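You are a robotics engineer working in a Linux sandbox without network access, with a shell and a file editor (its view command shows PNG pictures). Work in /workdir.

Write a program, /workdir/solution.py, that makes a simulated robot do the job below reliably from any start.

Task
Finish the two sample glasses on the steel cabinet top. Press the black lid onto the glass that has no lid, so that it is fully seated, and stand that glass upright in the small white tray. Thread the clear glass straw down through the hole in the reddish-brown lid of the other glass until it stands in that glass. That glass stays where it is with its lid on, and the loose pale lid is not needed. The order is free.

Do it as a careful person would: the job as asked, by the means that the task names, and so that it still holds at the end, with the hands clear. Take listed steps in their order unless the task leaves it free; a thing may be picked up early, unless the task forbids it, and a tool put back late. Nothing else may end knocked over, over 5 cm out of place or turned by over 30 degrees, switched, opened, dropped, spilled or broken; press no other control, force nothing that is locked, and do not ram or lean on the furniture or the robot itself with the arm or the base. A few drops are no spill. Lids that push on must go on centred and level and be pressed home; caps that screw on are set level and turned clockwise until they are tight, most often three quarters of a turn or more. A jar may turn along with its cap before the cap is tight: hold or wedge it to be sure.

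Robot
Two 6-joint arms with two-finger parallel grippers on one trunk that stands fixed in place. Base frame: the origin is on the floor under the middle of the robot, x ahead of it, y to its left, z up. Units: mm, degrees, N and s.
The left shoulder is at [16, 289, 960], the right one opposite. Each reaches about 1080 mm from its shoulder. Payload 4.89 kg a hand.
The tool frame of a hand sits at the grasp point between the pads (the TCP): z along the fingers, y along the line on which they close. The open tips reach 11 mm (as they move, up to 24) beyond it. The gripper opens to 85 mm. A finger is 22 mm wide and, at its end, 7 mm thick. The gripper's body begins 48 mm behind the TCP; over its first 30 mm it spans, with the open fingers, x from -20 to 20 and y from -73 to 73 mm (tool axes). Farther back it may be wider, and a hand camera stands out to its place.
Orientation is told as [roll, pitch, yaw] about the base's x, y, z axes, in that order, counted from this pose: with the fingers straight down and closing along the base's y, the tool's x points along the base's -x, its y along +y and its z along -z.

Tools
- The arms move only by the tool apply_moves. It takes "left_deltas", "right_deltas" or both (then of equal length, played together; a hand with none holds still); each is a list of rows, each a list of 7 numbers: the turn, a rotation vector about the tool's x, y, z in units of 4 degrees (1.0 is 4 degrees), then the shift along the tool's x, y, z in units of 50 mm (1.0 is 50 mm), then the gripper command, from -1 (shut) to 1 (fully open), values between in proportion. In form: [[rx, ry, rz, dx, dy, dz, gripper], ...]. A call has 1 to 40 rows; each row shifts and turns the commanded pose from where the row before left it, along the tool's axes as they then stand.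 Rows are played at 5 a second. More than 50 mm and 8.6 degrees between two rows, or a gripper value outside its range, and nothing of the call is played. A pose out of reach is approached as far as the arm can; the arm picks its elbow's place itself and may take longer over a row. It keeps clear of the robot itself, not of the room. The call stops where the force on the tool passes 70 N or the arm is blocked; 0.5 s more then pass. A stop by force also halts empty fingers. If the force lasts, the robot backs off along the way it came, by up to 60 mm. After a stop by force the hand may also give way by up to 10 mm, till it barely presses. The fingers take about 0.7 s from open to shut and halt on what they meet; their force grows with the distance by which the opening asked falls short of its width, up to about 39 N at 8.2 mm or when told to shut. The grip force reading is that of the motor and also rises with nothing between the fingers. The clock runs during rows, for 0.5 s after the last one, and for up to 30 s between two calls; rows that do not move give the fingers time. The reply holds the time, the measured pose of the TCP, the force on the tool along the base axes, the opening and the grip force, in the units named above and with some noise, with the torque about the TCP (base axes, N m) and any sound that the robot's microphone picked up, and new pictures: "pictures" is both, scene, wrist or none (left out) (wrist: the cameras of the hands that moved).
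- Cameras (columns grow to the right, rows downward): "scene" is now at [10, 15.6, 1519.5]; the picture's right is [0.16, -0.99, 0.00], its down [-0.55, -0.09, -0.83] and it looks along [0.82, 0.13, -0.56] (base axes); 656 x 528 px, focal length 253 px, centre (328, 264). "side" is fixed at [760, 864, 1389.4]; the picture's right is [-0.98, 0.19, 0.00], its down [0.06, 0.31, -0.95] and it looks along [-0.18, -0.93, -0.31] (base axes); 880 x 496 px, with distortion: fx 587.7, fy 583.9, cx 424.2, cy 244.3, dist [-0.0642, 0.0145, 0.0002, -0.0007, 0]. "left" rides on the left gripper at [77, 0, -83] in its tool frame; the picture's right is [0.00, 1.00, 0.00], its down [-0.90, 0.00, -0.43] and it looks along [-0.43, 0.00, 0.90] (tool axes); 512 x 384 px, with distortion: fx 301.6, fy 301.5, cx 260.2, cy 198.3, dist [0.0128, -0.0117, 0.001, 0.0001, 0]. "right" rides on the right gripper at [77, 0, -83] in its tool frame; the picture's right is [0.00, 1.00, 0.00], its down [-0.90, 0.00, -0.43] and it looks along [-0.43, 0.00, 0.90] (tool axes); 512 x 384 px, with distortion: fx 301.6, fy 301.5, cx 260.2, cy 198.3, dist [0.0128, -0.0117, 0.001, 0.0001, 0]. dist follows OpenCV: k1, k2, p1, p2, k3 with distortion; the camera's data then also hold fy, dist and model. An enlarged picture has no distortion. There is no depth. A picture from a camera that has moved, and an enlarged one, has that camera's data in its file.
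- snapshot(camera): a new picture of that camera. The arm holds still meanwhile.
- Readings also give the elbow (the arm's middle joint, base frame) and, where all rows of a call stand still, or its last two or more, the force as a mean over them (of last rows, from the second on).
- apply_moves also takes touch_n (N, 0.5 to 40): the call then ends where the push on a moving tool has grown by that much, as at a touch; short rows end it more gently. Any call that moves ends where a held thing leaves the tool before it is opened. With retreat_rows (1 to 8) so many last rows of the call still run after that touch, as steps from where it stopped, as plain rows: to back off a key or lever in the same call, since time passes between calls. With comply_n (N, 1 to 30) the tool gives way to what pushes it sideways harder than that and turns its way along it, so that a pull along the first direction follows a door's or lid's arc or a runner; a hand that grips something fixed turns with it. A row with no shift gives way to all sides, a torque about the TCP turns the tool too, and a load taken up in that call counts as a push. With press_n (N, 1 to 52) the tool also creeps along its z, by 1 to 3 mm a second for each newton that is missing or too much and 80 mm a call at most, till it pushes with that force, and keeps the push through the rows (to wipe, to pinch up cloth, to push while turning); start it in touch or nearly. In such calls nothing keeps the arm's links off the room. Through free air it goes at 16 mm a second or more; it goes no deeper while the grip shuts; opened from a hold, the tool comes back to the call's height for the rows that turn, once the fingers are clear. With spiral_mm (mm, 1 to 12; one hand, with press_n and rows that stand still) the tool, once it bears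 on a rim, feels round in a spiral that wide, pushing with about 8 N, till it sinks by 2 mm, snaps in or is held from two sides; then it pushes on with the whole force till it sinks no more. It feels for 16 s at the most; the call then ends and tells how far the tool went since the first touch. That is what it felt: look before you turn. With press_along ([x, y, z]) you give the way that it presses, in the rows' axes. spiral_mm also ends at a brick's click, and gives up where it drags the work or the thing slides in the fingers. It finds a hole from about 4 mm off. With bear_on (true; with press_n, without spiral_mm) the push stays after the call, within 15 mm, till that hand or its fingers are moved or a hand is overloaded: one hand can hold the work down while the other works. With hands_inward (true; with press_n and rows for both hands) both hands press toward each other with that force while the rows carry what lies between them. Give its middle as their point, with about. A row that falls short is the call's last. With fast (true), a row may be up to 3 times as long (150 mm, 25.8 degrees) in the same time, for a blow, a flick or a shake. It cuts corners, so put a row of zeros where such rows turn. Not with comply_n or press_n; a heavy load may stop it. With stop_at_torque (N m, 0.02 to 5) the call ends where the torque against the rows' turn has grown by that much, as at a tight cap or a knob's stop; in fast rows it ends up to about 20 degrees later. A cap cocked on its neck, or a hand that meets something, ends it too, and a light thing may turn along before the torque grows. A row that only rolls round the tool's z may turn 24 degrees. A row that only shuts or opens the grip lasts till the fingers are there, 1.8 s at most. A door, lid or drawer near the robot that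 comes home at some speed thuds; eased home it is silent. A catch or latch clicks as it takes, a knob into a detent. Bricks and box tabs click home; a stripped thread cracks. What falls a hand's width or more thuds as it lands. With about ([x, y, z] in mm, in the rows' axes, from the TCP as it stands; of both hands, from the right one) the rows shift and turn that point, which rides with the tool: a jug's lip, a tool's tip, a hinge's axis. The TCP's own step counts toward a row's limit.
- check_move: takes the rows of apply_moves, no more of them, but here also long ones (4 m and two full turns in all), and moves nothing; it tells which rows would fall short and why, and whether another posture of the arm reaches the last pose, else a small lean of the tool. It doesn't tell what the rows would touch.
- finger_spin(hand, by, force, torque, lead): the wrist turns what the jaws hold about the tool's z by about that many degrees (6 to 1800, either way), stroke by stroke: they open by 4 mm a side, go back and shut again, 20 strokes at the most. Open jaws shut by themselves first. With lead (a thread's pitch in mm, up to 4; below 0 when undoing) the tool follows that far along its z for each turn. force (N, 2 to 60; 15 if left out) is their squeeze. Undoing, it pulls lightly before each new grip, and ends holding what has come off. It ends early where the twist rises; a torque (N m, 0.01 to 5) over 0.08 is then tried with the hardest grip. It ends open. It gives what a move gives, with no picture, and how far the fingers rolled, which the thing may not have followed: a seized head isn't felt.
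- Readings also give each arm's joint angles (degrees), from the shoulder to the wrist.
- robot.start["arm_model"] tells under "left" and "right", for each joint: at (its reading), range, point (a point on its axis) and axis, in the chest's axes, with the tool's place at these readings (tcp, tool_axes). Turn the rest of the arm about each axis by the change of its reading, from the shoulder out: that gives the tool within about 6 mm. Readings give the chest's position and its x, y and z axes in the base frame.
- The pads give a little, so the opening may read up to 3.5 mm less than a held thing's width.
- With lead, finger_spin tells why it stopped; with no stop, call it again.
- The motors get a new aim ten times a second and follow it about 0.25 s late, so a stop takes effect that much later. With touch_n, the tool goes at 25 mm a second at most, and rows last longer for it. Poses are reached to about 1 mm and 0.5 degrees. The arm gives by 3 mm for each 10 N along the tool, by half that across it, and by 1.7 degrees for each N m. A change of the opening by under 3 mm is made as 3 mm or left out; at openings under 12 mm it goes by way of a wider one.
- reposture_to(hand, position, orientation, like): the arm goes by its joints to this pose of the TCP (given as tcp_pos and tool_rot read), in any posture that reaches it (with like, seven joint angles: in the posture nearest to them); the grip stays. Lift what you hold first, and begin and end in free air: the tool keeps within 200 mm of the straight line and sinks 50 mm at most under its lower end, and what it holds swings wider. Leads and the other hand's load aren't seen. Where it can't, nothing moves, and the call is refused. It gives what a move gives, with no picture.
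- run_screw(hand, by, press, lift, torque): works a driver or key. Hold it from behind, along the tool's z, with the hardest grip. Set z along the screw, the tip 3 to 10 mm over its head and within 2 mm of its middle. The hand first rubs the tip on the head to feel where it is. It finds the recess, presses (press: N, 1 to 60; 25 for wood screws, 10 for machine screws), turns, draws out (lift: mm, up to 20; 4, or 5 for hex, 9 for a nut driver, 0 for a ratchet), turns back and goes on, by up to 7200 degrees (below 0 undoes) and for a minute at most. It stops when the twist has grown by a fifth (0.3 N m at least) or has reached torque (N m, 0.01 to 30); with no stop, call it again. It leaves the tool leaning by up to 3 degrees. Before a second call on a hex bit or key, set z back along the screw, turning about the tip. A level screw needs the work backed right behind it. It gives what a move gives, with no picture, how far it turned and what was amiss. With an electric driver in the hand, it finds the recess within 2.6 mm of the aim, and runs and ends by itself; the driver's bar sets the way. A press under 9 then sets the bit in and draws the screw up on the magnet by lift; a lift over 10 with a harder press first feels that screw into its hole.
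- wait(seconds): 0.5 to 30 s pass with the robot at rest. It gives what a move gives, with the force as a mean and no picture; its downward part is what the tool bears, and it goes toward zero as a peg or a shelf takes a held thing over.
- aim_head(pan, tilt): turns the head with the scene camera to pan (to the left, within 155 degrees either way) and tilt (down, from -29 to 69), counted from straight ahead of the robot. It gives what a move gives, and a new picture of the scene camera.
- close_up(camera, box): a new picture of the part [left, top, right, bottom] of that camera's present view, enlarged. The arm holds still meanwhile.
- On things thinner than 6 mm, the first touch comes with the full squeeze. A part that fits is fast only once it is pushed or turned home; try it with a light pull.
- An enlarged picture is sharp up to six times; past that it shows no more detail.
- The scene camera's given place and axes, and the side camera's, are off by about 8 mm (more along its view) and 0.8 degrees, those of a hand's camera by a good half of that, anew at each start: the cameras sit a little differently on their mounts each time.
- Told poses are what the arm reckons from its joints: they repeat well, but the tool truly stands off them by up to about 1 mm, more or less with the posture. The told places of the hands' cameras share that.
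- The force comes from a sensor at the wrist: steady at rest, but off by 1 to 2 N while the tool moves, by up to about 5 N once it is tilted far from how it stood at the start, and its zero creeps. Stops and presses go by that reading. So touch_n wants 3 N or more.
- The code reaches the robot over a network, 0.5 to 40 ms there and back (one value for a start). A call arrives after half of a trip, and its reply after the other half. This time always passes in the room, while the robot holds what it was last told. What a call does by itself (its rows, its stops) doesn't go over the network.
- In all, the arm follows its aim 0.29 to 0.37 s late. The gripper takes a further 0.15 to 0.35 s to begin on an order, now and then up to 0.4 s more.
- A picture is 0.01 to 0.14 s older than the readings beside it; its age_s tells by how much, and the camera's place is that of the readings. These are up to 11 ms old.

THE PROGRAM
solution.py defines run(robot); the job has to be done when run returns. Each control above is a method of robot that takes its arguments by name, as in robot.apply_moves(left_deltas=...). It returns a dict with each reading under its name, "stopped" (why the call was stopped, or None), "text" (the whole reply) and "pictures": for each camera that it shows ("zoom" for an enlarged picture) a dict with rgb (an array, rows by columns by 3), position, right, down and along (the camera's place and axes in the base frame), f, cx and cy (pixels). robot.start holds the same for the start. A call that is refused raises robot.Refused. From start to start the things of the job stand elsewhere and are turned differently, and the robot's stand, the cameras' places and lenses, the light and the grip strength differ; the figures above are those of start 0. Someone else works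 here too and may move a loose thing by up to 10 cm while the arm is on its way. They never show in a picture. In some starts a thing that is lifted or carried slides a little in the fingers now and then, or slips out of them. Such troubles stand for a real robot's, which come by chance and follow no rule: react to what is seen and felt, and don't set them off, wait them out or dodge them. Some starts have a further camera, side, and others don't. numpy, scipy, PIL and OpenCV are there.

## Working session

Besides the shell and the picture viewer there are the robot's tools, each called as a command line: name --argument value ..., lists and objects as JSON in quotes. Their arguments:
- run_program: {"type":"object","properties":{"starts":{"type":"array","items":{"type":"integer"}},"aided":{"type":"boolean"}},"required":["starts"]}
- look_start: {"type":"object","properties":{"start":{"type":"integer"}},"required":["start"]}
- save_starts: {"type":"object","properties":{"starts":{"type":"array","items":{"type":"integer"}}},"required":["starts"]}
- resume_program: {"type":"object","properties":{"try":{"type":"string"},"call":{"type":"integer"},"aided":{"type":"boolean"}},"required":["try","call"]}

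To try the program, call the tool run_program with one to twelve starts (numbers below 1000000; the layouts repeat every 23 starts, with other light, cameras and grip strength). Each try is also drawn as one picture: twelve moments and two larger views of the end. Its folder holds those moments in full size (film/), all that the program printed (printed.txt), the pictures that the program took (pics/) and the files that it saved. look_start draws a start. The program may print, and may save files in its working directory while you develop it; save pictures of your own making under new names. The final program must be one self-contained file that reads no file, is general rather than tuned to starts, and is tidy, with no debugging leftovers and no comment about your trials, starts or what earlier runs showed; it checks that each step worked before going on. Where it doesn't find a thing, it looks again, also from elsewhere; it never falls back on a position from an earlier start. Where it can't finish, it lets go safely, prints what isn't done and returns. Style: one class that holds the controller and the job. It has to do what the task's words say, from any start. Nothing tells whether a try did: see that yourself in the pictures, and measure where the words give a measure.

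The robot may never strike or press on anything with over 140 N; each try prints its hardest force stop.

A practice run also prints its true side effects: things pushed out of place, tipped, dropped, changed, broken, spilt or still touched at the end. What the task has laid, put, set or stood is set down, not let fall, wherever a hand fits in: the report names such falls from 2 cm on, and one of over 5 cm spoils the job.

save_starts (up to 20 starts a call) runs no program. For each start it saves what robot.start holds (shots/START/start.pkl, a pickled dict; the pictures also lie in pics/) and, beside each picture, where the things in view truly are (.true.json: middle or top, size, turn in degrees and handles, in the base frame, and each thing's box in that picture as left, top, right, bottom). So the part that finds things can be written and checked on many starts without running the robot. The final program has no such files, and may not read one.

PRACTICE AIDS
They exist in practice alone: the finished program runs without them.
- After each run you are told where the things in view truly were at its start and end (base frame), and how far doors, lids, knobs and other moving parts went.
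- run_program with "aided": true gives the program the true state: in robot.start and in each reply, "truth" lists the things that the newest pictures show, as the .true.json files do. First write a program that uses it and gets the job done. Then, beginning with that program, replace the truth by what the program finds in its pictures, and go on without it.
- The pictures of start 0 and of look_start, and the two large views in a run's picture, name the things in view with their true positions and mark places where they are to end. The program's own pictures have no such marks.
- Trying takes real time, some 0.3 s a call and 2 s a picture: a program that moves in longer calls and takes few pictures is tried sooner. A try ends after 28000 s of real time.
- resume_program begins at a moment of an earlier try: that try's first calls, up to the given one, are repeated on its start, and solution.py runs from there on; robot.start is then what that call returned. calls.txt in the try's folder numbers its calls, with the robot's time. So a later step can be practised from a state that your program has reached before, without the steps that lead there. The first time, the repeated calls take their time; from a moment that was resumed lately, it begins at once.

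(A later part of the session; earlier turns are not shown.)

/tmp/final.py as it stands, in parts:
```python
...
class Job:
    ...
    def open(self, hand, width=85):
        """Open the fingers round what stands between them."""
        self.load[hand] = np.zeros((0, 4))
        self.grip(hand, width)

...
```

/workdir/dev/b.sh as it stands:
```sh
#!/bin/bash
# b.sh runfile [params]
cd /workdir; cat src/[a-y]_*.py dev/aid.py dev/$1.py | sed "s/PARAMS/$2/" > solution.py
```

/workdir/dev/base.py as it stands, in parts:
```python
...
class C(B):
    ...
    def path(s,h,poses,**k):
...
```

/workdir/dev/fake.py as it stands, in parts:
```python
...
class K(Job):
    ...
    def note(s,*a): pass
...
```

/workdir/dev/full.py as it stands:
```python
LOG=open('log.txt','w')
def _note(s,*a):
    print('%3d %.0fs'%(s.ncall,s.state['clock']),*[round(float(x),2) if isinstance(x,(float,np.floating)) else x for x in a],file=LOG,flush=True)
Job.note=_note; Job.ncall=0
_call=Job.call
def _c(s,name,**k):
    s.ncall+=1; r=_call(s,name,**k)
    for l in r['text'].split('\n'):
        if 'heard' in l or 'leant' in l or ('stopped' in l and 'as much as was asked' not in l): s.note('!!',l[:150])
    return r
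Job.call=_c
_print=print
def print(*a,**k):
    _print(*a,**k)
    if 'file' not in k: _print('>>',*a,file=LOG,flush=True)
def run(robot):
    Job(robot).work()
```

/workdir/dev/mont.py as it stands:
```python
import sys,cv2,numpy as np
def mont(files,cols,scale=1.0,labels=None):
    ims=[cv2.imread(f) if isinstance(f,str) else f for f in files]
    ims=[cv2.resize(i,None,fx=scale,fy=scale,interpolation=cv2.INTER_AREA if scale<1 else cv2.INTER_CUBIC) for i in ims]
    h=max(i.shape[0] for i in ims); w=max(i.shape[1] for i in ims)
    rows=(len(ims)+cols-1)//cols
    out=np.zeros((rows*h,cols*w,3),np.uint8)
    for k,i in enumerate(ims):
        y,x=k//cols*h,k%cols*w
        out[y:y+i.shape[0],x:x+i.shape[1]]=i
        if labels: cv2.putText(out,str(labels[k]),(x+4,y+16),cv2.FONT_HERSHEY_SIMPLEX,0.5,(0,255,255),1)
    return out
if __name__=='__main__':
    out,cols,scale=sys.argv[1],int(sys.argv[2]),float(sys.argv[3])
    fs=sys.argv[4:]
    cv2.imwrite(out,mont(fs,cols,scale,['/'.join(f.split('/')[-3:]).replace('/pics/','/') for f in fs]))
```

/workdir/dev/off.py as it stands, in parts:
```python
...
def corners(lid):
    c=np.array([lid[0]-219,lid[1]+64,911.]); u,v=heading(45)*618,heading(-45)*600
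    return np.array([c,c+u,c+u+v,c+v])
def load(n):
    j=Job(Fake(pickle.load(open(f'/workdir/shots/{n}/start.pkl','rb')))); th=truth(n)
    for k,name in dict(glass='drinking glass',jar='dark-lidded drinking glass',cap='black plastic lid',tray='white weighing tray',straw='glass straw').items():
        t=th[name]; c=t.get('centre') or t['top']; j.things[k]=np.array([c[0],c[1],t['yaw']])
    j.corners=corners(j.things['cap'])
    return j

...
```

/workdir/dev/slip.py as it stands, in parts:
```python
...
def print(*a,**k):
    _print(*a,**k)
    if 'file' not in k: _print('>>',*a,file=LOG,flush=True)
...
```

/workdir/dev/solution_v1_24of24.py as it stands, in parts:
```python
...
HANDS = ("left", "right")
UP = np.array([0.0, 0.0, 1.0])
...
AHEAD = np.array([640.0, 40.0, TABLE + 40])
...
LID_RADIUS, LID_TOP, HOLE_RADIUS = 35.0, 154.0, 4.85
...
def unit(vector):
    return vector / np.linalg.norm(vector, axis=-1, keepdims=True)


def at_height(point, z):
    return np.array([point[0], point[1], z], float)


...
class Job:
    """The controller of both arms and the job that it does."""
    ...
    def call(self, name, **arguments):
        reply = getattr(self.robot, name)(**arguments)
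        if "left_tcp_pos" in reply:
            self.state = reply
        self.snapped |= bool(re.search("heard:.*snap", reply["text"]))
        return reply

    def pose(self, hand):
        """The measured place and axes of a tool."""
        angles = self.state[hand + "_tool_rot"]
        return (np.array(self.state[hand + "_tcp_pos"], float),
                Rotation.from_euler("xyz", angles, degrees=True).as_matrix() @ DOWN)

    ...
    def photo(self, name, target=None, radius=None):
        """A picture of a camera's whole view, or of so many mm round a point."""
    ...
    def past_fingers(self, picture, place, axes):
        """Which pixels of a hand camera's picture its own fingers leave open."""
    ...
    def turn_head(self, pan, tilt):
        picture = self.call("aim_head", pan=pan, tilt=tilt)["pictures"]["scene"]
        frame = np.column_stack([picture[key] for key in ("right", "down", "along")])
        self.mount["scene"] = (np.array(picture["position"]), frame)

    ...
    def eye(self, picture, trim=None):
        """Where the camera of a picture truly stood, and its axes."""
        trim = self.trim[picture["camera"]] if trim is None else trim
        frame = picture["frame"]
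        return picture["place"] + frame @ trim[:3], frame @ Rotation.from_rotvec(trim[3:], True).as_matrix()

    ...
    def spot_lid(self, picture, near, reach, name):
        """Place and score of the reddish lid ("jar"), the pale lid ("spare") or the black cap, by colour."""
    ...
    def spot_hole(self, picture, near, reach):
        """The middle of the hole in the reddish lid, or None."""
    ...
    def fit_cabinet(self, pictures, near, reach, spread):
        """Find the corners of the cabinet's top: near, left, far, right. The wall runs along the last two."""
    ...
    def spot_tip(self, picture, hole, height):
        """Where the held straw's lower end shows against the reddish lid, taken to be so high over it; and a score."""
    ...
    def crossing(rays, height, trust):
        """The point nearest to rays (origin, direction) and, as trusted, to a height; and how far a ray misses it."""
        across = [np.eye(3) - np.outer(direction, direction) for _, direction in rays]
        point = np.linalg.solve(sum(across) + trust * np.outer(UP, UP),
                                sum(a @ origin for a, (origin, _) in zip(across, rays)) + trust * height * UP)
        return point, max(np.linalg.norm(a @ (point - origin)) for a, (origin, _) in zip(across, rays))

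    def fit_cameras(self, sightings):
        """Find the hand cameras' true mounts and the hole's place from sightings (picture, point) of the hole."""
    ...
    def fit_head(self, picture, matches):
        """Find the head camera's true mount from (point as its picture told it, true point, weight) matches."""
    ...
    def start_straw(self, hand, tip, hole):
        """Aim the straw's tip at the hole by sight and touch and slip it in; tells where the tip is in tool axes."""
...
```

```bash
cd /workdir && cat > dev/state.py <<'EOF'
"""the calibration of a run without a log -> /tmp/state.pkl; and tip sightings from its pictures"""
import os; os.environ['OMP_NUM_THREADS']='1'
import sys,re; sys.path.insert(0,'/workdir/dev')
from off import *
np.set_printoptions(precision=2)
d='/workdir/runs/'+sys.argv[1]; first=int(sys.argv[2]); n=int(d.split('start')[1]); j=load(n); T=dict(j.things)
fs=sorted(glob.glob(d+'/pics/*_zoom.png'),key=lambda f:int(os.path.basename(f).split('_')[0])); calls=[int(l.split()[0]) for l in open(d+'/calls.txt') if 'close_up' in l]
F=dict(zip(calls,fs))
def pic(k,cam):
    m=json.load(open(F[k][:-3]+'json'))
    p=dict(camera=cam,rgb=cv2.imread(F[k])[...,::-1].copy(),f=m['f'],centre=np.array([m['cx'],m['cy']]),place=np.array(m['position']),frame=np.column_stack([m[x] for x in('right','down','along')]))
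    if p['place'][2]>1480 and p['place'][0]<100: p['camera']='scene'; p['open']=np.ones(p['rgb'].shape[:2],np.uint8)
    else: R=p['frame']@j.mount[cam][1].T; p['open']=j.past_fingers(p,p['place']-R@j.mount[cam][0],R)
    return p
ks=calls[2:16]; S=[]
for i,k in enumerate(ks):
    if i%7 in (1,4): continue
    p=pic(k,HANDS[i//7]); h=j.spot_hole(p,at_height(T['jar'],1065),70)
    if h is not None: S.append((p,h))
hp=pic(calls[0],'scene'); outline,_=j.fit_cabinet([hp],np.array([*AHEAD[:2],45]),200,20); told=j.corners.copy()
hole,miss=j.fit_cameras(S); j.top=hole[2]-LID_TOP; j.fit_cabinet([pic(ks[i],HANDS[i//7]) for i in (1,4,8,11)],outline,50,4); lid=hole-2*UP
j.fit_head(hp,[(a,b,.15) for a,b in zip(told,j.corners)]+[(j.spot_lid(hp,lid,70,'jar')[0],lid,.5)])
print(hole,miss); pickle.dump(dict(trim=j.trim,top=j.top,corners=j.corners,hole=hole,T=T,n=n),open('/tmp/state.pkl','wb'))
rays=[]
for k in calls:
    if k<first: continue
    p=pic(k,sys.argv[3]); seen=j.spot_hole(p,hole,20)
    if seen is None: print(k,'no hole'); continue
    tip,sc=j.spot_tip(p,seen,12); eye=j.eye(p)[0]
    if p['camera']=='scene': rays=[]
    rays.append((eye-seen,unit(tip-eye)))
    print(k,p['camera'],'hole',seen-hole,'tip',tip-seen,'%.2f'%sc,'dir',unit(tip-eye),*(j.crossing(rays,11,0.005)+j.crossing(rays,11,0.3) if len(rays)>1 else ()))
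EOF
python dev/state.py 126_start120 250 left
```

```text
[ 847.67  145.73 1064.09] 1.1228368600440477
250 scene hole [0.52 0.96 0.  ] tip [ 2.31  2.42 12.  ] 0.45 dir [ 0.88  0.14 -0.44]
253 left hole [ 0.07 -2.44  0.  ] tip [ 1.    0.72 12.  ] 0.72 dir [ 0.58 -0.48 -0.66] [-0.4   1.91 13.46] 0.11598796354881902 [ 0.33  1.73 12.66] 0.4883052216500098
277 scene hole [0.2  0.84 0.  ] tip [-0.38 -0.45 12.  ] 0.47 dir [ 0.88  0.14 -0.44]
278 left hole [ 0.13 -2.56  0.  ] tip [ 0.56 -0.01 12.  ] 0.71 dir [ 0.58 -0.48 -0.66] [ 0.92 -0.31 11.45] 0.10867598309833876 [ 1.06 -0.34 11.3 ] 0.15355977042554012
298 scene hole [ 0.41  0.81 -0.  ] tip [-3.43 -0.88 12.  ] 0.48 dir [ 0.88  0.14 -0.45]
299 left hole [ 0.19 -2.6   0.  ] tip [-1.19  0.66 12.  ] 0.64 dir [ 0.57 -0.48 -0.66] [ 0.07 -0.39 10.37] 0.1377587757262408 [-0.12 -0.35 10.58] 0.22197289276400614
315 scene hole [0.47 0.85 0.  ] tip [-4.62 -0.08 12.  ] 0.48 dir [ 0.88  0.14 -0.45]
316 left hole [ 0.17 -2.64  0.  ] tip [-2.23  1.69 12.  ] 0.65 dir [ 0.57 -0.48 -0.67] [-0.79  0.47 10.17] 0.11101980744024625 [-1.03  0.53 10.44] 0.23657898085156107
340 scene hole [ 0.33  0.84 -0.  ] tip [-2.41  0.08 12.  ] 0.51 dir [ 0.88  0.14 -0.45]
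341 left hole [ 0.23 -2.52  0.  ] tip [-0.79  1.   12.  ] 0.66 dir [ 0.57 -0.48 -0.66] [-0.04  0.38 10.94] 0.1429900515823401 [-0.05  0.38 10.96] 0.14749518529701658
367 scene hole [ 0.38  0.76 -0.  ] tip [-3.54 -1.02 12.  ] 0.46 dir [ 0.88  0.14 -0.45]
368 left hole [ 0.15 -2.58  0.  ] tip [-1.52  0.42 12.  ] 0.64 dir [ 0.57 -0.49 -0.66] [-0.34 -0.57 10.5 ] 0.1115395664887735 [-0.49 -0.54 10.66] 0.17862666502898983
391 scene hole [0.4  0.87 0.  ] tip [-1.3  0.1 12. ] 0.52 dir [ 0.88  0.14 -0.45]
392 left hole [ 0.11 -2.48  0.  ] tip [-0.25  0.49 12.  ] 0.68 dir [ 0.57 -0.48 -0.66] [ 0.07  0.24 11.45] 0.14697878537302114 [ 0.2   0.21 11.3 ] 0.18964278523006195
419 scene hole [0.43 0.79 0.  ] tip [-2.37 -0.28 12.  ] 0.48 dir [ 0.88  0.14 -0.45]
420 left hole [ 0.1  -2.52  0.  ] tip [-1.01  0.4  12.  ] 0.67 dir [ 0.57 -0.48 -0.66] [-0.46 -0.05 11.18] 0.14544607380419805 [-0.41 -0.06 11.12] 0.16010241784763302
437 scene hole [0.53 0.66 0.  ] tip [-3.81 -0.84 12.  ] 0.48 dir [ 0.88  0.14 -0.45]
438 left hole [ 0.25 -2.58 -0.  ] tip [-1.58  0.65 12.  ] 0.64 dir [ 0.57 -0.48 -0.66] [-0.36 -0.37 10.4 ] 0.1472911531798789 [-0.54 -0.32 10.6 ] 0.22446099088918997
461 scene hole [0.25 0.78 0.  ] tip [-2.27 -0.45 12.  ] 0.49 dir [ 0.88  0.14 -0.45]
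462 left hole [ 0.12 -2.56 -0.  ] tip [-0.68  0.54 12.  ] 0.66 dir [ 0.57 -0.48 -0.66] [ 0.13 -0.14 10.91] 0.12184739734503733 [ 0.1  -0.13 10.94] 0.12957535402052459
485 scene hole [ 0.38  0.72 -0.  ] tip [-4.7  -2.36 12.  ] 0.51 dir [ 0.88  0.14 -0.45]
486 left hole [ 0.15 -2.65  0.  ] tip [-4.16 -2.07 12.  ] 0.68 dir [ 0.56 -0.5  -0.66] [-3.92 -2.27 11.66] 0.05462339897500182 [-3.74 -2.32 11.45] 0.13453409897386617
495 scene hole [ 0.41  0.85 -0.  ] tip [-1.27 -0.89 12.  ] 0.52 dir [ 0.88  0.14 -0.45]
496 left hole [ 0.18 -2.56  0.  ] tip [-0.15 -0.38 12.  ] 0.72 dir [ 0.57 -0.49 -0.66] [ 0.27 -0.72 11.35] 0.13243229368667486 [ 0.38 -0.75 11.24] 0.16528131977795976
519 scene hole [0.23 0.86 0.  ] tip [-2.16  0.01 12.  ] 0.39 dir [ 0.88  0.14 -0.45]
520 left hole [ 0.2  -2.51  0.  ] tip [-0.5   0.81 12.  ] 0.66 dir [ 0.57 -0.48 -0.66] [ 0.16  0.28 11.01] 0.1839868021024406 [ 0.16  0.28 11.01] 0.18496827438468338
536 scene hole [ 0.35  0.81 -0.  ] tip [-2.57 -0.27 12.  ] 0.46 dir [ 0.88  0.14 -0.45]
539 left hole [ 0.16 -2.56  0.  ] tip [-1.59  0.59 12.  ] 0.67 dir [ 0.57 -0.49 -0.66] [-0.89 -0.01 11.16] 0.01269528368937533 [-0.84 -0.02 11.11] 0.0328760031671453
566 scene hole [0.21 0.8  0.  ] tip [-0.26 -1.27 12.  ] 0.43 dir [ 0.88  0.14 -0.44]
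567 left hole [ 0.13 -2.59 -0.  ] tip [ 0.16 -1.13 12.  ] 0.71 dir [ 0.57 -0.49 -0.66] [ 0.28 -1.22 11.79] 0.0638972619544836 [ 0.51 -1.28 11.53] 0.16053901201786944
```

```bash
cd /workdir && python - <<'EOF'
import pickle,numpy as np
S=pickle.load(open('/tmp/state.pkl','rb')); st=pickle.load(open('shots/120/start.pkl','rb'))
import base64
for p in st['pictures'].values(): p['rgb']=np.zeros(p['rgb'].shape[:2]+(0,),np.uint8)
st.pop('truth',None)
blob=base64.b64encode(pickle.dumps((S,st))).decode()
s=open('dev/full.py').read()
s=s[:s.index('def run(')]+'''
import pickle,base64,types
def run(robot):
    S,st=pickle.loads(base64.b64decode("%s"))
    j=Job(types.SimpleNamespace(start=st)); j.robot=robot; j.state=robot.start
    j.turn_head(3,45); j.aim={h:j.pose(h) for h in HANDS}; hand='right'; j.jaws[hand]=-1.
    j.trim,j.top,j.corners=S['trim'],S['top'],S['corners']; hole=S['hole']; j.surveyed=j.capped=True
    j.things=dict(jar=hole,tray=S['T']['tray'],glass=S['T']['tray'])
    j.load[hand]=np.array([[0,0,0,5.]]); j.taken_from[hand]=('straw',None,None); j.way_out[hand]=50*UP
    p,R=j.pose(hand); tip=(hole+20*UP-p)@R
    j.note('axes',R,'tip',tip)
    _shift=j.shift
    def shift(h,off,**k):
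        r=_shift(h,off,**k)
        if k.get('touch_n')==3.5:
            j.note('after push',bool(r),'F',np.array(j.state[h+'_wrist_force']),'T',np.array(j.state[h+'_wrist_torque']),'pos',j.pose(h)[0])
            if j.ncall<120: j.photo('left',hole+5*UP,25); j.photo('scene',hole+5*UP,25)
        return r
    j.shift=shift
    t=j.call('snapshot',camera='scene').get('truth',[])
    j.note([x for x in t if 'straw' in x['name']])
    try: j.start_straw(hand,tip,hole)
    except Trouble as e: print(e)
''' % blob
open('dev/res.py','w').write(s)
EOF
dev/b.sh res
```

```text
(no output)
```

resume_program --try "126_start120" --call 249 --aided true

```text
start 120: the program ran to its end; ended at 476 s after 27 calls; force stops 0; side effects: straw is still touched; picture: runs/129_start120/film.png
truly, at the start (base frame, mm): drinking glass middle [612.0, 239.0, 985.0], turned 145.0 degrees; white weighing tray top [773.0, 302.0, 913.0], turned -65.0 degrees; glass straw middle [677.0, -170.0, 915.0], turned 167.0 degrees; dark-lidded drinking glass middle [847.0, 145.0, 985.0], turned -132.0 degrees; black plastic lid middle [460.0, 36.0, 927.0], turned -45.0 degrees
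truly, at the end (base frame, mm): drinking glass middle [775.0, 301.0, 989.0], turned 107.0 degrees; white weighing tray top [773.0, 302.0, 913.0], turned -65.0 degrees; glass straw middle [848.0, 145.0, 1147.0], turned 12.0 degrees; dark-lidded drinking glass middle [847.0, 145.0, 985.0], turned -132.0 degrees; black plastic lid middle [775.0, 301.0, 1070.0], turned 178.0 degrees; dark bamboo lid middle [847.0, 145.0, 1058.0], turned -132.0 degrees; weighing tray middle [773.0, 302.0, 917.0], turned -65.0 degrees; bamboo lid middle [981.0, 147.0, 919.0], turned -45.0 degrees; top supply cabinet drawer middle [618.0, 160.0, 779.0], slid to 0.0 (shut 0.0, open 475.0)
truly, parts that move: top supply cabinet drawer slides from 0 (shut) to 475 (open) mm: 0 at the start, 0 to 0 on the way, 0 at the end; second supply cabinet drawer slides from 0 (shut) to 475 (open) mm: 0 at the start, 0 to 0 on the way, 0 at the end
```

```bash
cd /workdir && d=$(ls -d runs/128*); echo $d; cut -c1-330 $d/log.txt | head -90
```

```text
ls: cannot access 'runs/128*': No such file or directory
cut: /log.txt: No such file or directory
```

```bash
cd /workdir; ls -dt runs/* | head -4; cut -c1-400 runs/129_start120/log.txt | head -60; head -c 300 solution.py; ls -la dev/solution_v1_24of24.py; md5sum dev/solution_v1_24of24.py solution.py
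```

```text
runs/129_start120
runs/127_start125
runs/127_start118
runs/127_start120
  1 453s axes [[-0.06 -0.71  0.71]
 [-0.06  0.71  0.7 ]
 [-1.    0.   -0.09]] tip [178.02  -0.22  37.11]
  2 453s [{'name': 'glass straw', 'centre': [847.0, 147.0, 1179.0], 'size': [200.0, 8.0, 8.0], 'yaw': 15.0, 'tilt': 90, 'foot_top_z': [1079.0, 1279.0]}]
  3 453s tip scene [ 0.32  0.94 -0.  ] [ 2.2   2.49 12.  ] 0.46
  6 457s tip left [-0.13 -2.1   0.  ] [ 1.06  0.54 12.  ] 0.72
  6 457s offset [-0.65  1.94 13.65] 0.21
 15 464s tip scene [ 0.51  0.7  -0.  ] [-1.81 -1.58 12.  ] 0.46
 16 464s tip left [-0.1  -2.21 -0.  ] [-0.57 -1.03 12.  ] 0.7
 16 464s offset [-0.12 -1.4  11.3 ] 0.15
 25 475s after push False F [-2.4 -2.8  1. ] T [-0.12 -0.02  0.04] pos [ 833.5  129.3 1232.5]
"""Cap the open glass and stand it in the tray; thread the straw into the lidded glass."""
import itertools
import re
from collections import namedtuple

import cv2
import numpy as np
from scipy import ndimage, optimize
from scipy.spatial.transform import Rotation

HANDS = ("left", "right")
UP = np.-rw-r--r-- 1 agent agent 82583 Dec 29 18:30 dev/solution_v1_24of24.py
97c1eae5a53a8a8e5d3d8e28220d4662  dev/solution_v1_24of24.py
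3864cdc4f4ff856b7e783c09045e035d  solution.py
```

```bash
cd /workdir && cp dev/solution_v1_24of24.py solution.py && awk 'NR>=252 && NR<=420 {printf "%s:%s%.1f ", $1, ($4=="close_up"?"C":""), $2-p} {p=$2}' runs/126_start120/calls.txt; echo; awk 'NR>=560 {printf "%s:%s%.1f ", $1, ($4=="close_up"?"C":""), $2-p} {p=$2}' runs/126_start120/calls.txt
```

```text
252:4.2 253:C0.1 254:1.4 255:0.8 256:0.8 257:0.8 258:0.8 259:0.8 260:0.9 261:0.8 262:1.8 263:1.0 264:0.8 265:0.8 266:0.8 267:1.8 268:1.0 269:1.2 270:0.8 271:0.8 272:0.8 273:0.8 274:0.8 275:0.8 276:0.8 277:C0.1 278:C0.1 279:1.2 280:0.8 281:0.8 282:0.8 283:0.9 284:1.8 285:1.0 286:0.8 287:0.8 288:0.8 289:1.8 290:1.0 291:1.2 292:0.8 293:0.8 294:0.8 295:0.9 296:0.8 297:0.8 298:C0.0 299:C0.1 300:1.2 301:1.9 302:1.0 303:0.8 304:0.8 305:1.7 306:1.0 307:1.2 308:0.8 309:0.8 310:0.8 311:0.8 312:0.8 313:0.8 314:0.8 315:C0.1 316:C0.0 317:1.3 318:0.8 319:0.8 320:0.8 321:1.7 322:1.0 323:0.9 324:0.8 325:0.8 326:0.8 327:0.8 328:0.8 329:0.8 330:0.8 331:2.0 332:1.0 333:1.2 334:0.8 335:0.8 336:0.8 337:0.8 338:0.8 339:0.8 340:C0.0 341:C0.1 342:1.3 343:0.8 344:0.8 345:0.8 346:0.8 347:0.8 348:0.8 349:0.8 350:2.0 351:1.0 352:0.8 353:0.8 354:0.8 355:0.8 356:0.8 357:1.7 358:1.0 359:1.2 360:0.8 361:0.8 362:0.9 363:0.8 364:0.8 365:0.8 366:0.8 367:C0.0 368:C0.1 369:1.3 370:0.8 371:0.8 372:0.8 373:0.8 374:0.8 375:0.8 376:0.8 377:1.8 378:1.0 379:0.8 380:0.8 381:0.9 382:0.8 383:0.8 384:0.8 385:0.8 386:0.8 387:1.5 388:1.1 389:1.2 390:0.8 391:C0.0 392:C0.1 393:1.4 394:0.9 395:0.8 396:0.8 397:0.8 398:0.8 399:0.8 400:1.8 401:1.0 402:0.8 403:0.8 404:0.8 405:0.8 406:0.8 407:0.8 408:0.9 409:0.8 410:1.6 411:1.0 412:1.2 413:0.8 414:0.8 415:0.9 416:0.8 417:0.8 418:0.8 419:C0.0 420:C0.1 
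560:0.8 561:0.9 562:0.8 563:0.8 564:0.8 565:0.8 566:C0.0 567:C0.1 568:1.4 569:0.9 570:0.8 571:0.8 572:0.8 573:0.8 574:0.8 575:0.8 576:1.8 577:1.0 578:0.8 579:0.8 580:0.8 581:0.8 582:0.8 583:0.9 584:4.6 585:0.0 586:4.2 587:6.8 588:3.6 589:0.8 590:1.9 591:1.6 592:0.0 593:4.8 
```

```bash
cd /workdir && cat > solution.py <<'EOF'
import numpy as np
def run(robot):
    print(robot.start['text'][:900])
    r=robot.wait(seconds=1.0)
    print('REST',r['right_wrist_force'],r['right_wrist_torque'],r['right_tcp_pos'],r['right_tool_rot'])
    r=robot.snapshot(camera='left'); p=r['pictures']['left']
    print([t for t in r.get('truth',[]) if 'straw' in t['name'] or 'dark' in t['name']])
    for cam in('left','scene'):
        p=robot.snapshot(camera=cam)['pictures'][cam]
        v=(np.array([847.5,144.5,1068.])-p['position'])@np.column_stack([p['right'],p['down'],p['along']])
        u=p['f']*v[:2]/v[2]+[p['cx'],p['cy']]; h=np.array(p['rgb'].shape[1::-1])/12
        robot.close_up(camera=cam,box=[int(x) for x in (*(u-h),*(u+h))])
EOF
```

```text
(no output)
```

resume_program --try "126_start120" --call 289 --aided true

```text
start 120: the program ran to its end; ended at 491 s after 6 calls; force stops 0; side effects: straw is still touched; picture: runs/130_start120/film.png
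truly, at the start (base frame, mm): drinking glass middle [612.0, 239.0, 985.0], turned 145.0 degrees; white weighing tray top [773.0, 302.0, 913.0], turned -65.0 degrees; glass straw middle [677.0, -170.0, 915.0], turned 167.0 degrees; dark-lidded drinking glass middle [847.0, 145.0, 985.0], turned -132.0 degrees; black plastic lid middle [460.0, 36.0, 927.0], turned -45.0 degrees
truly, at the end (base frame, mm): drinking glass middle [775.0, 301.0, 989.0], turned 107.0 degrees; white weighing tray top [773.0, 302.0, 913.0], turned -65.0 degrees; glass straw middle [846.0, 143.0, 1166.0], turned 29.0 degrees; dark-lidded drinking glass middle [847.0, 145.0, 985.0], turned -132.0 degrees; black plastic lid middle [775.0, 301.0, 1070.0], turned 178.0 degrees; dark bamboo lid middle [847.0, 145.0, 1058.0], turned -132.0 degrees; weighing tray middle [773.0, 302.0, 917.0], turned -65.0 degrees; bamboo lid middle [981.0, 147.0, 919.0], turned -45.0 degrees; top supply cabinet drawer middle [618.0, 160.0, 779.0], slid to 0.0 (shut 0.0, open 475.0)
truly, parts that move: top supply cabinet drawer slides from 0 (shut) to 475 (open) mm: 0 at the start, 0 to 0 on the way, 0 at the end
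clock: 489.4
left_tcp_pos: [810.5, 215.1, 1161.5]
left_tool_rot: [-42.3, -3.8, 11.5]
left_wrist_force: [1.9, 0.1, -2.9]
left_wrist_torque: [-0.33, 0.1, -0.2]
left_grip_width: 85.1
left_grip_force: 0.0
left_joint angles: [-7.1, 28.7, 0.0, 62.2, 98.8, 48.2, 6.0]
left_elbow: [263.0, 437.9, 1332.7]
right_tcp_pos: [833.0, 128.3, 1251.7]
right_tool_rot: [0.5, -85.0, 44.4]
right_wrist_force: [-2.7, -2.9, 1.9]
right_wrist_torque: [-0.1, -0.05, 0.01]
right_grip_width: 7.6
right_grip_force: 29.3
right_joint angles: [21.3, 46.0, 0.0, 56.1, 186.7, 66.4, -2.1]
right_elbow: [342.1, -303.0, 1255.0]
right joints allow a turn about the tool's z of: [170.0, -170.0]
chest position: [0.1, -0.1, 960.1]
chest axes: [[1.0, 0.0, 0.0], [0.0, 1.0, 0.0], [0.0, 0.0, 1.0]]
head pan, tilt: [3.1, 45.0]
stopped in row 6 (right hand): the force on the tool changed by as much as was asked; the commanded pose now lies on 
REST [-2.0, -2.9, 1.2] [-0.11, -0.01, 0.09] [834.0, 128.5, 1251.6] [1.0, -84.9, 43.9]
[{'name': 'glass straw', 'centre': [846.0, 143.0, 1166.0], 'size': [200.0, 8.0, 8.0], 'yaw': 28.0, 'tilt': 89, 'foot_top_z': [1065.0, 1266.0]}, {'name': 'dark-lidded drinking glass', 'centre': [847.0, 145.0, 985.0], 'size': [72.0, 70.0, 148.0], 'yaw': -132.0, 'tilt': 0, 'foot_top_z': [911.0, 1059.0]}, {'name': 'dark bamboo lid', 'centre': [847.0, 145.0, 1058.0], 'size': [70.0, 70.0, 15.0], 'yaw': -132.0, 'tilt': 0, 'foot_top_z': [1050.0, 1065.0]}]
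```

resume_program --try "126_start120" --call 321 --aided true

```text
start 120: the program ran to its end; ended at 519 s after 6 calls; force stops 0; side effects: straw is still touched; picture: runs/131_start120/film.png
truly, at the start (base frame, mm): drinking glass middle [612.0, 239.0, 985.0], turned 145.0 degrees; white weighing tray top [773.0, 302.0, 913.0], turned -65.0 degrees; glass straw middle [677.0, -170.0, 915.0], turned 167.0 degrees; dark-lidded drinking glass middle [847.0, 145.0, 985.0], turned -132.0 degrees; black plastic lid middle [460.0, 36.0, 927.0], turned -45.0 degrees
truly, at the end (base frame, mm): drinking glass middle [775.0, 301.0, 989.0], turned 107.0 degrees; white weighing tray top [773.0, 302.0, 913.0], turned -65.0 degrees; glass straw middle [846.0, 143.0, 1166.0], turned 32.0 degrees; dark-lidded drinking glass middle [847.0, 145.0, 985.0], turned -132.0 degrees; black plastic lid middle [775.0, 301.0, 1070.0], turned 178.0 degrees; dark bamboo lid middle [847.0, 145.0, 1058.0], turned -132.0 degrees; weighing tray middle [773.0, 302.0, 917.0], turned -65.0 degrees; bamboo lid middle [981.0, 147.0, 919.0], turned -45.0 degrees; top supply cabinet drawer middle [618.0, 160.0, 779.0], slid to 0.0 (shut 0.0, open 475.0)
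truly, parts that move: top supply cabinet drawer slides from 0 (shut) to 475 (open) mm: 0 at the start, 0 to 0 on the way, 0 at the end
clock: 517.2
left_tcp_pos: [810.5, 215.1, 1161.5]
left_tool_rot: [-42.3, -3.8, 11.5]
left_wrist_force: [2.2, 0.3, -2.8]
left_wrist_torque: [-0.33, 0.14, -0.24]
left_grip_width: 85.1
left_grip_force: 0.0
left_joint angles: [-7.1, 28.7, 0.0, 62.2, 98.8, 48.2, 6.0]
left_elbow: [263.0, 437.9, 1332.7]
right_tcp_pos: [833.4, 129.0, 1251.7]
right_tool_rot: [0.6, -85.0, 44.3]
right_wrist_force: [-2.4, -3.5, 1.8]
right_wrist_torque: [-0.1, -0.08, 0.08]
right_grip_width: 7.6
right_grip_force: 29.3
right_joint angles: [21.3, 46.1, 0.0, 55.9, 186.6, 66.5, -2.1]
right_elbow: [343.1, -302.0, 1255.0]
right joints allow a turn about the tool's z of: [170.0, -170.0]
chest position: [0.1, -0.1, 960.1]
chest axes: [[1.0, 0.0, 0.0], [0.0, 1.0, 0.0], [0.0, 0.0, 1.0]]
head pan, tilt: [3.1, 45.0]
stopped in row 5 (right hand): the force on the tool changed by as much as was asked; the commanded pose now lies o
REST [-2.5, -3.4, 1.1] [-0.09, -0.07, 0.09] [833.3, 128.9, 1251.7] [0.7, -85.0, 44.2]
[{'name': 'glass straw', 'centre': [846.0, 143.0, 1166.0], 'size': [200.0, 8.0, 8.0], 'yaw': 32.0, 'tilt': 89, 'foot_top_z': [1065.0, 1266.0]}, {'name': 'dark-lidded drinking glass', 'centre': [847.0, 145.0, 985.0], 'size': [72.0, 70.0, 148.0], 'yaw': -132.0, 'tilt': 0, 'foot_top_z': [911.0, 1059.0]}, {'name': 'dark bamboo lid', 'centre': [847.0, 145.0, 1058.0], 'size': [70.0, 70.0, 15.0], 'yaw': -132.0, 'tilt': 0, 'foot_top_z': [1050.0, 1065.0]}]
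```

resume_program --try "126_start120" --call 357 --aided true

```text
start 120: the program ran to its end; ended at 551 s after 6 calls; force stops 0; side effects: straw is still touched; picture: runs/132_start120/film.png
truly, at the start (base frame, mm): drinking glass middle [612.0, 239.0, 985.0], turned 145.0 degrees; white weighing tray top [773.0, 302.0, 913.0], turned -65.0 degrees; glass straw middle [677.0, -170.0, 915.0], turned 167.0 degrees; dark-lidded drinking glass middle [847.0, 145.0, 985.0], turned -132.0 degrees; black plastic lid middle [460.0, 36.0, 927.0], turned -45.0 degrees
truly, at the end (base frame, mm): drinking glass middle [775.0, 301.0, 989.0], turned 107.0 degrees; white weighing tray top [773.0, 302.0, 913.0], turned -65.0 degrees; glass straw middle [844.0, 142.0, 1166.0], turned 33.0 degrees; dark-lidded drinking glass middle [847.0, 145.0, 985.0], turned -132.0 degrees; black plastic lid middle [775.0, 301.0, 1070.0], turned 178.0 degrees; dark bamboo lid middle [847.0, 145.0, 1058.0], turned -132.0 degrees; weighing tray middle [773.0, 302.0, 917.0], turned -65.0 degrees; bamboo lid middle [981.0, 147.0, 919.0], turned -45.0 degrees; top supply cabinet drawer middle [618.0, 160.0, 779.0], slid to 0.0 (shut 0.0, open 475.0)
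truly, parts that move: top supply cabinet drawer slides from 0 (shut) to 475 (open) mm: 0 at the start, 0 to 0 on the way, 0 at the end
clock: 549.1
left_tcp_pos: [810.5, 215.2, 1161.5]
left_tool_rot: [-42.3, -3.8, 11.5]
left_wrist_force: [2.3, 0.3, -2.7]
left_wrist_torque: [-0.32, 0.16, -0.24]
left_grip_width: 85.1
left_grip_force: 0.0
left_joint angles: [-7.1, 28.7, 0.0, 62.2, 98.8, 48.2, 6.0]
left_elbow: [263.0, 437.9, 1332.7]
right_tcp_pos: [832.0, 128.5, 1251.7]
right_tool_rot: [0.5, -85.0, 44.4]
right_wrist_force: [-2.3, -3.0, 2.0]
right_wrist_torque: [-0.15, -0.03, 0.06]
right_grip_width: 7.6
right_grip_force: 29.3
right_joint angles: [21.3, 45.9, 0.0, 56.4, 186.8, 66.5, -2.1]
right_elbow: [342.1, -303.0, 1256.0]
right joints allow a turn about the tool's z of: [170.0, -170.0]
chest position: [0.1, -0.1, 960.1]
chest axes: [[1.0, 0.0, 0.0], [0.0, 1.0, 0.0], [0.0, 0.0, 1.0]]
head pan, tilt: [3.1, 45.0]
stopped in row 6 (right hand): the force on the tool changed by as much as was asked; the commanded pose now lies 
REST [-2.4, -3.0, 1.1] [-0.11, -0.05, 0.06] [832.0, 128.5, 1251.7] [0.6, -85.0, 44.3]
[{'name': 'glass straw', 'centre': [844.0, 142.0, 1166.0], 'size': [200.0, 8.0, 8.0], 'yaw': 34.0, 'tilt': 89, 'foot_top_z': [1065.0, 1266.0]}, {'name': 'dark-lidded drinking glass', 'centre': [847.0, 145.0, 985.0], 'size': [72.0, 70.0, 148.0], 'yaw': -132.0, 'tilt': 0, 'foot_top_z': [911.0, 1059.0]}, {'name': 'dark bamboo lid', 'centre': [847.0, 145.0, 1058.0], 'size': [70.0, 70.0, 15.0], 'yaw': -132.0, 'tilt': 0, 'foot_top_z': [1050.0, 1066.0]}]
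```

```bash
cd /workdir && cp dev/solution_v1_24of24.py solution.py && python - <<'EOF'
import glob,cv2,sys,os; sys.path.insert(0,'dev')
from mont import mont
ds=sorted(glob.glob('runs/13*_start120')); ims=[];lab=[]
for k in (0,1):
    for d in ds:
        fs=sorted(glob.glob(d+'/pics/*_zoom.png'),key=lambda f:int(os.path.basename(f).split('_')[0]))[-2:]
        ims.append(cv2.resize(cv2.convertScaleAbs(cv2.imread(fs[k]),alpha=1.8),(600,450))); lab.append(d[5:])
cv2.imwrite('/tmp/m1.png',mont(ims,len(ds),1,lab))
EOF
```

```text
(no output)
```

View /tmp/m1.png

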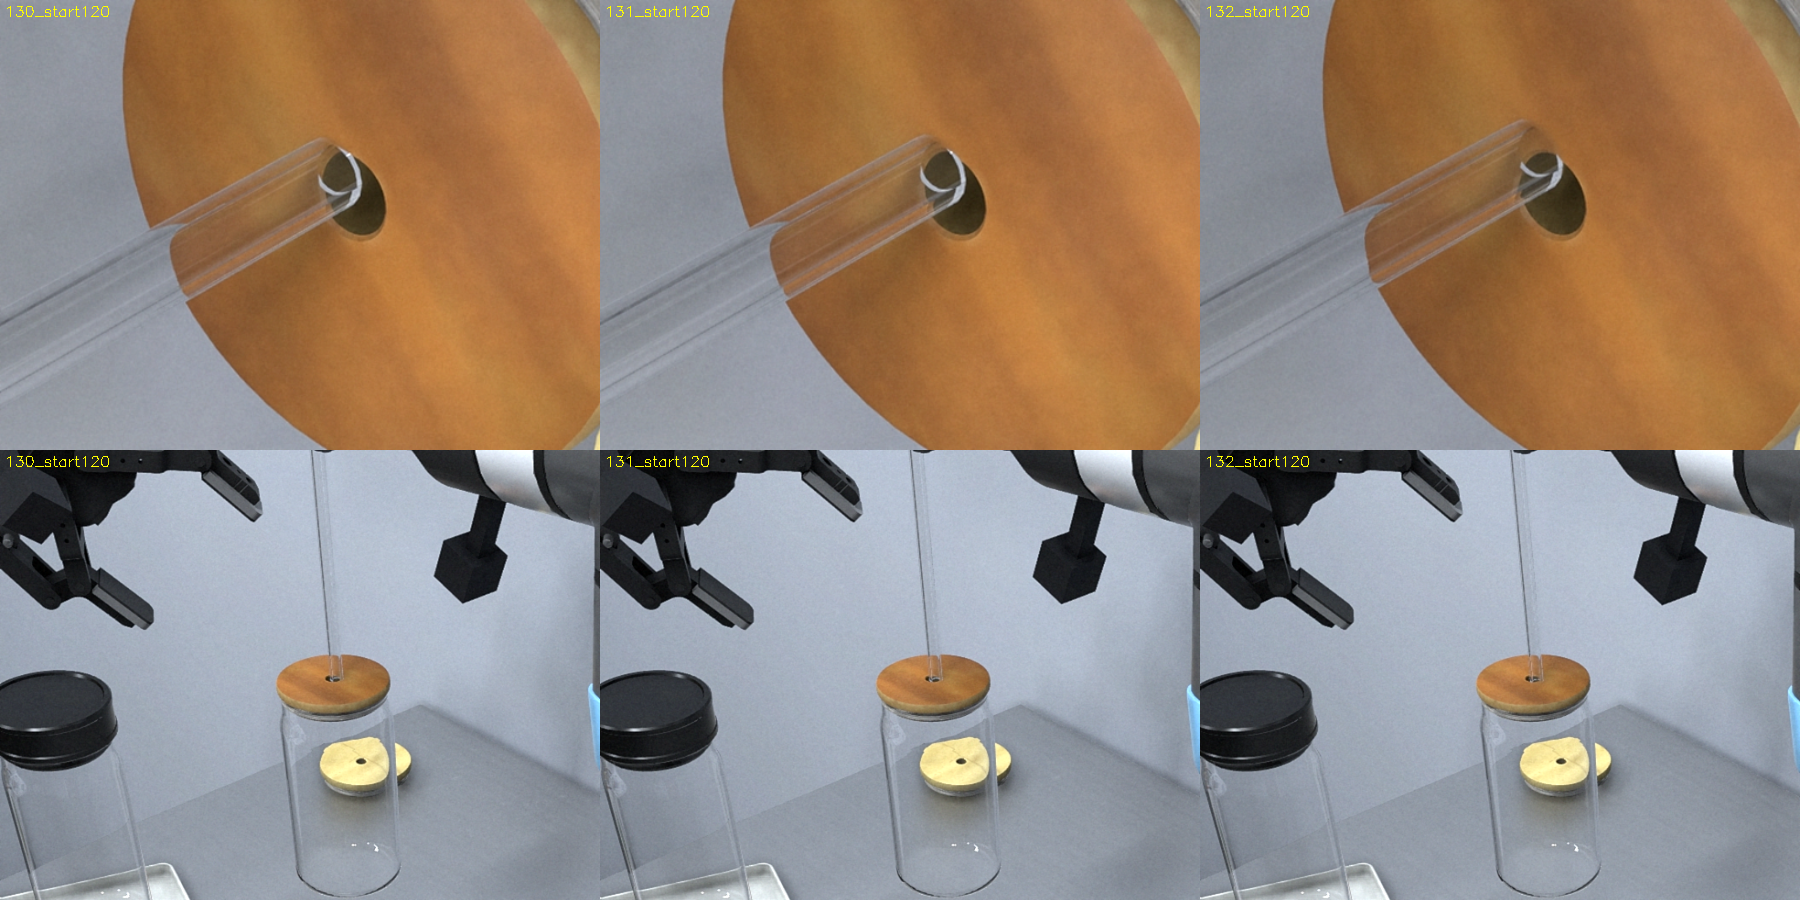

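```bash
cd /workdir && cat > dev/probe.py <<'EOF'
import numpy as np
from scipy.spatial.transform import Rotation as Ro
def run(robot):
    S={'r':robot.start}
    def R(): return Ro.from_euler('xyz',S['r']['right_tool_rot'],degrees=True).as_matrix()@np.diag([-1,1,-1])
    def show(tag,pic=True):
        r=S['r']; t=[t for t in robot.snapshot(camera='left').get('truth',[]) if 'straw' in t['name']][0]
        print(tag,r['right_tcp_pos'],r['right_tool_rot'],'tip',(np.array(r['right_tcp_pos'])+R()@[184,0,37]).round(1),'F',r['right_wrist_force'],t['centre'],t['tilt'],t['yaw'],t['foot_top_z'][0],bool(r.get('stopped')))
        if pic:
            p=robot.snapshot(camera='left')['pictures']['left']
            v=(np.array([847.5,144.5,1068.])-p['position'])@np.column_stack([p['right'],p['down'],p['along']])
            u=p['f']*v[:2]/v[2]+[p['cx'],p['cy']]; h=np.array(p['rgb'].shape[1::-1])/12
            robot.close_up(camera='left',box=[int(x) for x in (*(u-h),*(u+h))])
    def go(d,n,**k): S['r']=robot.apply_moves(right_deltas=[[0,0,0,*(R().T@np.array(d)/n/50),-1]]*n,**k)
    show('before')
    go([0,0,-20],20,touch_n=3.5); show('pushed')
    go([0,0,4],2); show('up')
    go([0,0,7],3); show('hover')
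EOF
cp dev/probe.py solution.py
```

```text
(no output)
```

resume_program --try "126_start120" --call 288 --aided true

```text
start 120: the program ran to its end; ended at 492 s after 15 calls; force stops 0; side effects: straw is still touched; picture: runs/133_start120/film.png
truly, at the start (base frame, mm): drinking glass middle [612.0, 239.0, 985.0], turned 145.0 degrees; white weighing tray top [773.0, 302.0, 913.0], turned -65.0 degrees; glass straw middle [677.0, -170.0, 915.0], turned 167.0 degrees; dark-lidded drinking glass middle [847.0, 145.0, 985.0], turned -132.0 degrees; black plastic lid middle [460.0, 36.0, 927.0], turned -45.0 degrees
truly, at the end (base frame, mm): drinking glass middle [775.0, 301.0, 989.0], turned 107.0 degrees; white weighing tray top [773.0, 302.0, 913.0], turned -65.0 degrees; glass straw middle [846.0, 143.0, 1176.0], turned 30.0 degrees; dark-lidded drinking glass middle [847.0, 145.0, 985.0], turned -132.0 degrees; black plastic lid middle [775.0, 301.0, 1070.0], turned 178.0 degrees; dark bamboo lid middle [847.0, 145.0, 1058.0], turned -132.0 degrees; weighing tray middle [773.0, 302.0, 917.0], turned -65.0 degrees; bamboo lid middle [981.0, 147.0, 919.0], turned -45.0 degrees; top supply cabinet drawer middle [618.0, 160.0, 779.0], slid to 0.0 (shut 0.0, open 475.0)
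truly, parts that move: top supply cabinet drawer slides from 0 (shut) to 475 (open) mm: 0 at the start, 0 to 0 on the way, 0 at the end
before [833.4, 128.4, 1254.5] [0.7, -85.0, 44.2] tip [ 848.   143.2 1068. ] F [-2.3, -3.1, 0.1] [846.0, 143.0, 1169.0] 89 30.0 1069.0 False
pushed [832.9, 128.3, 1251.1] [0.7, -85.0, 44.3] tip [ 847.5  143.2 1064.6] F [-3.1, -2.8, 1.8] [846.0, 143.0, 1166.0] 89 29.0 1065.0 True
up [833.9, 128.5, 1254.9] [0.9, -84.9, 44.1] tip [ 848.2  143.2 1068.3] F [-2.6, -2.7, 0.2] [847.0, 143.0, 1169.0] 89 30.0 1069.0 False
hover [833.2, 128.4, 1262.0] [0.9, -84.9, 44.1] tip [ 847.5  143.1 1075.4] F [-2.4, -3.0, 0.8] [846.0, 143.0, 1176.0] 89 30.0 1076.0 False
```

resume_program --try "126_start120" --call 278 --aided true

```text
start 120: the program ran to its end; ended at 484 s after 15 calls; force stops 0; side effects: straw is still touched; picture: runs/134_start120/film.png
truly, at the start (base frame, mm): drinking glass middle [612.0, 239.0, 985.0], turned 145.0 degrees; white weighing tray top [773.0, 302.0, 913.0], turned -65.0 degrees; glass straw middle [677.0, -170.0, 915.0], turned 167.0 degrees; dark-lidded drinking glass middle [847.0, 145.0, 985.0], turned -132.0 degrees; black plastic lid middle [460.0, 36.0, 927.0], turned -45.0 degrees
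truly, at the end (base frame, mm): drinking glass middle [775.0, 301.0, 989.0], turned 107.0 degrees; white weighing tray top [773.0, 302.0, 913.0], turned -65.0 degrees; glass straw middle [848.0, 145.0, 1176.0], turned 10.0 degrees; dark-lidded drinking glass middle [847.0, 145.0, 985.0], turned -132.0 degrees; black plastic lid middle [775.0, 301.0, 1070.0], turned 178.0 degrees; dark bamboo lid middle [847.0, 145.0, 1058.0], turned -132.0 degrees; weighing tray middle [773.0, 302.0, 917.0], turned -65.0 degrees; bamboo lid middle [981.0, 147.0, 919.0], turned -45.0 degrees; top supply cabinet drawer middle [618.0, 160.0, 779.0], slid to 0.0 (shut 0.0, open 475.0)
truly, parts that move: top supply cabinet drawer slides from 0 (shut) to 475 (open) mm: 0 at the start, 0 to 0 on the way, 0 at the end
before [834.3, 128.4, 1262.4] [0.8, -84.9, 44.1] tip [ 848.7  143.  1075.8] F [-2.4, -2.9, 0.6] [849.0, 145.0, 1177.0] 90 11.0 1077.0 False
pushed [833.5, 129.3, 1251.0] [0.6, -85.0, 44.3] tip [ 848.1  144.1 1064.5] F [-2.1, -2.6, 2.2] [848.0, 145.0, 1166.0] 90 6.0 1065.0 True
up [833.7, 129.4, 1255.1] [0.9, -84.9, 44.1] tip [ 848.   144.1 1068.5] F [-2.7, -3.0, 1.0] [848.0, 145.0, 1169.0] 90 12.0 1069.0 False
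hover [833.8, 129.4, 1261.3] [0.8, -85.0, 44.1] tip [ 848.4  144.3 1074.8] F [-2.3, -3.0, 0.5] [848.0, 145.0, 1176.0] 90 10.0 1076.0 False
```

```bash
cd /workdir && cp dev/solution_v1_24of24.py solution.py && python - <<'EOF'
import glob,cv2,sys,os; sys.path.insert(0,'dev')
from mont import mont
ds=sorted(glob.glob('runs/13*_start120'))[-2:]; ims=[];lab=[]
for d in ds:
    for f,t in zip(sorted(glob.glob(d+'/pics/*_zoom.png'),key=lambda f:int(os.path.basename(f).split('_')[0]))[-4:],('before','pushed','up','hover')):
        ims.append(cv2.resize(cv2.convertScaleAbs(cv2.imread(f),alpha=1.8),(480,360))); lab.append(d[5:]+' '+t)
cv2.imwrite('/tmp/m1.png',mont(ims,4,1,lab))
EOF
```

```text
(no output)
```

View /tmp/m1.png

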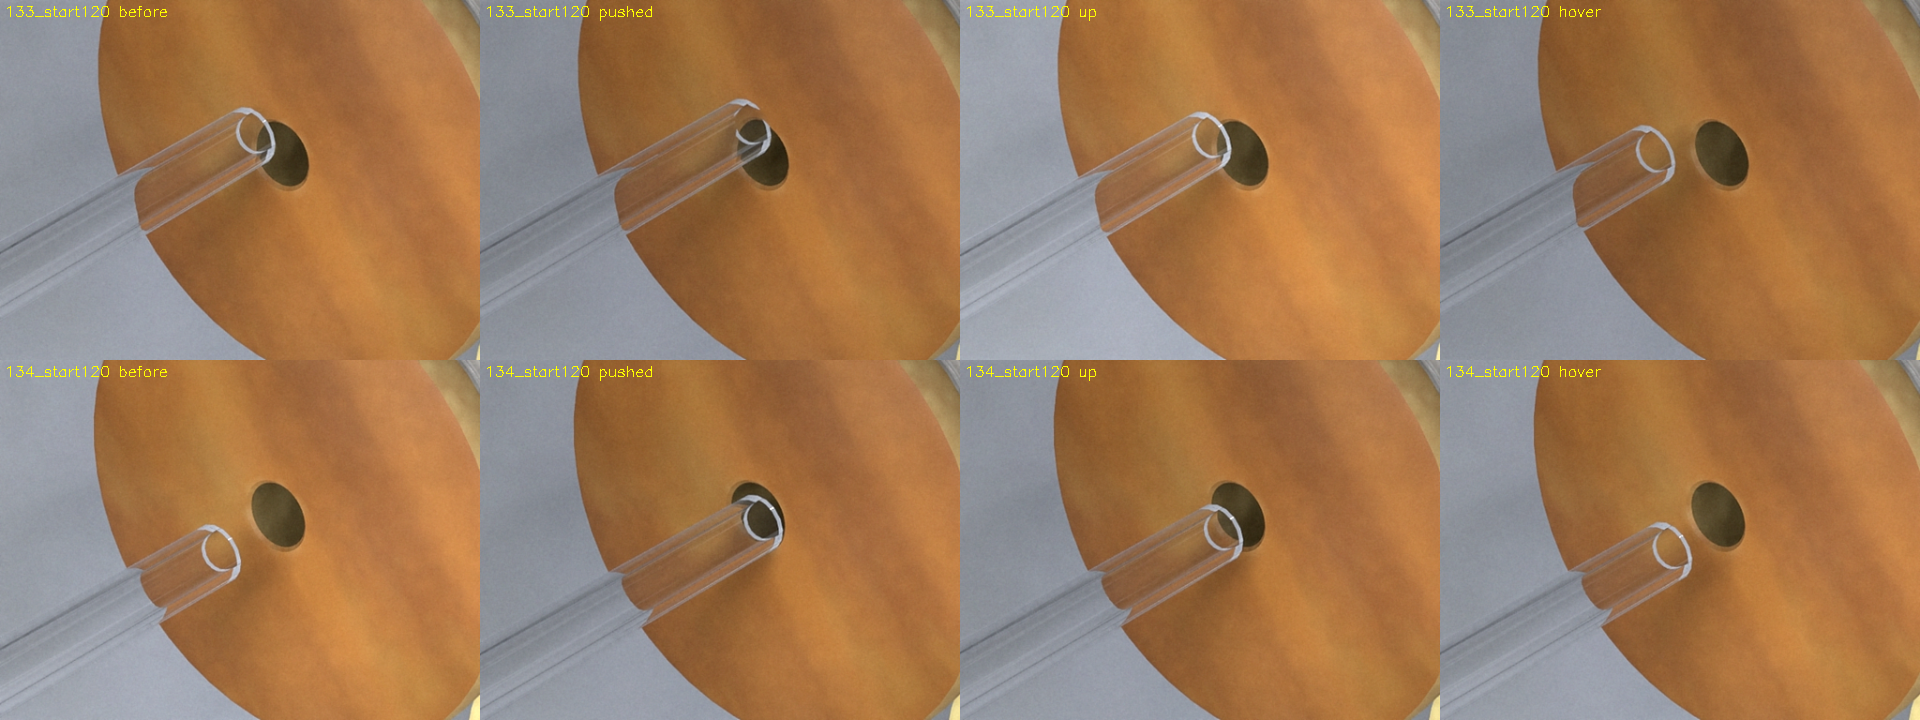

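```bash
cd /workdir && cp dev/probe.py solution.py; sed -n '278p;284p;288,290p;297,299p;321p' runs/126_start120/calls.txt
```

```text
278 478.1 s close_up
284 484.4 s apply_moves
288 487.8 s apply_moves
289 489.6 s apply_moves
290 490.6 s apply_moves
297 496.7 s apply_moves
298 496.7 s close_up
299 496.8 s close_up
321 517.5 s apply_moves
```

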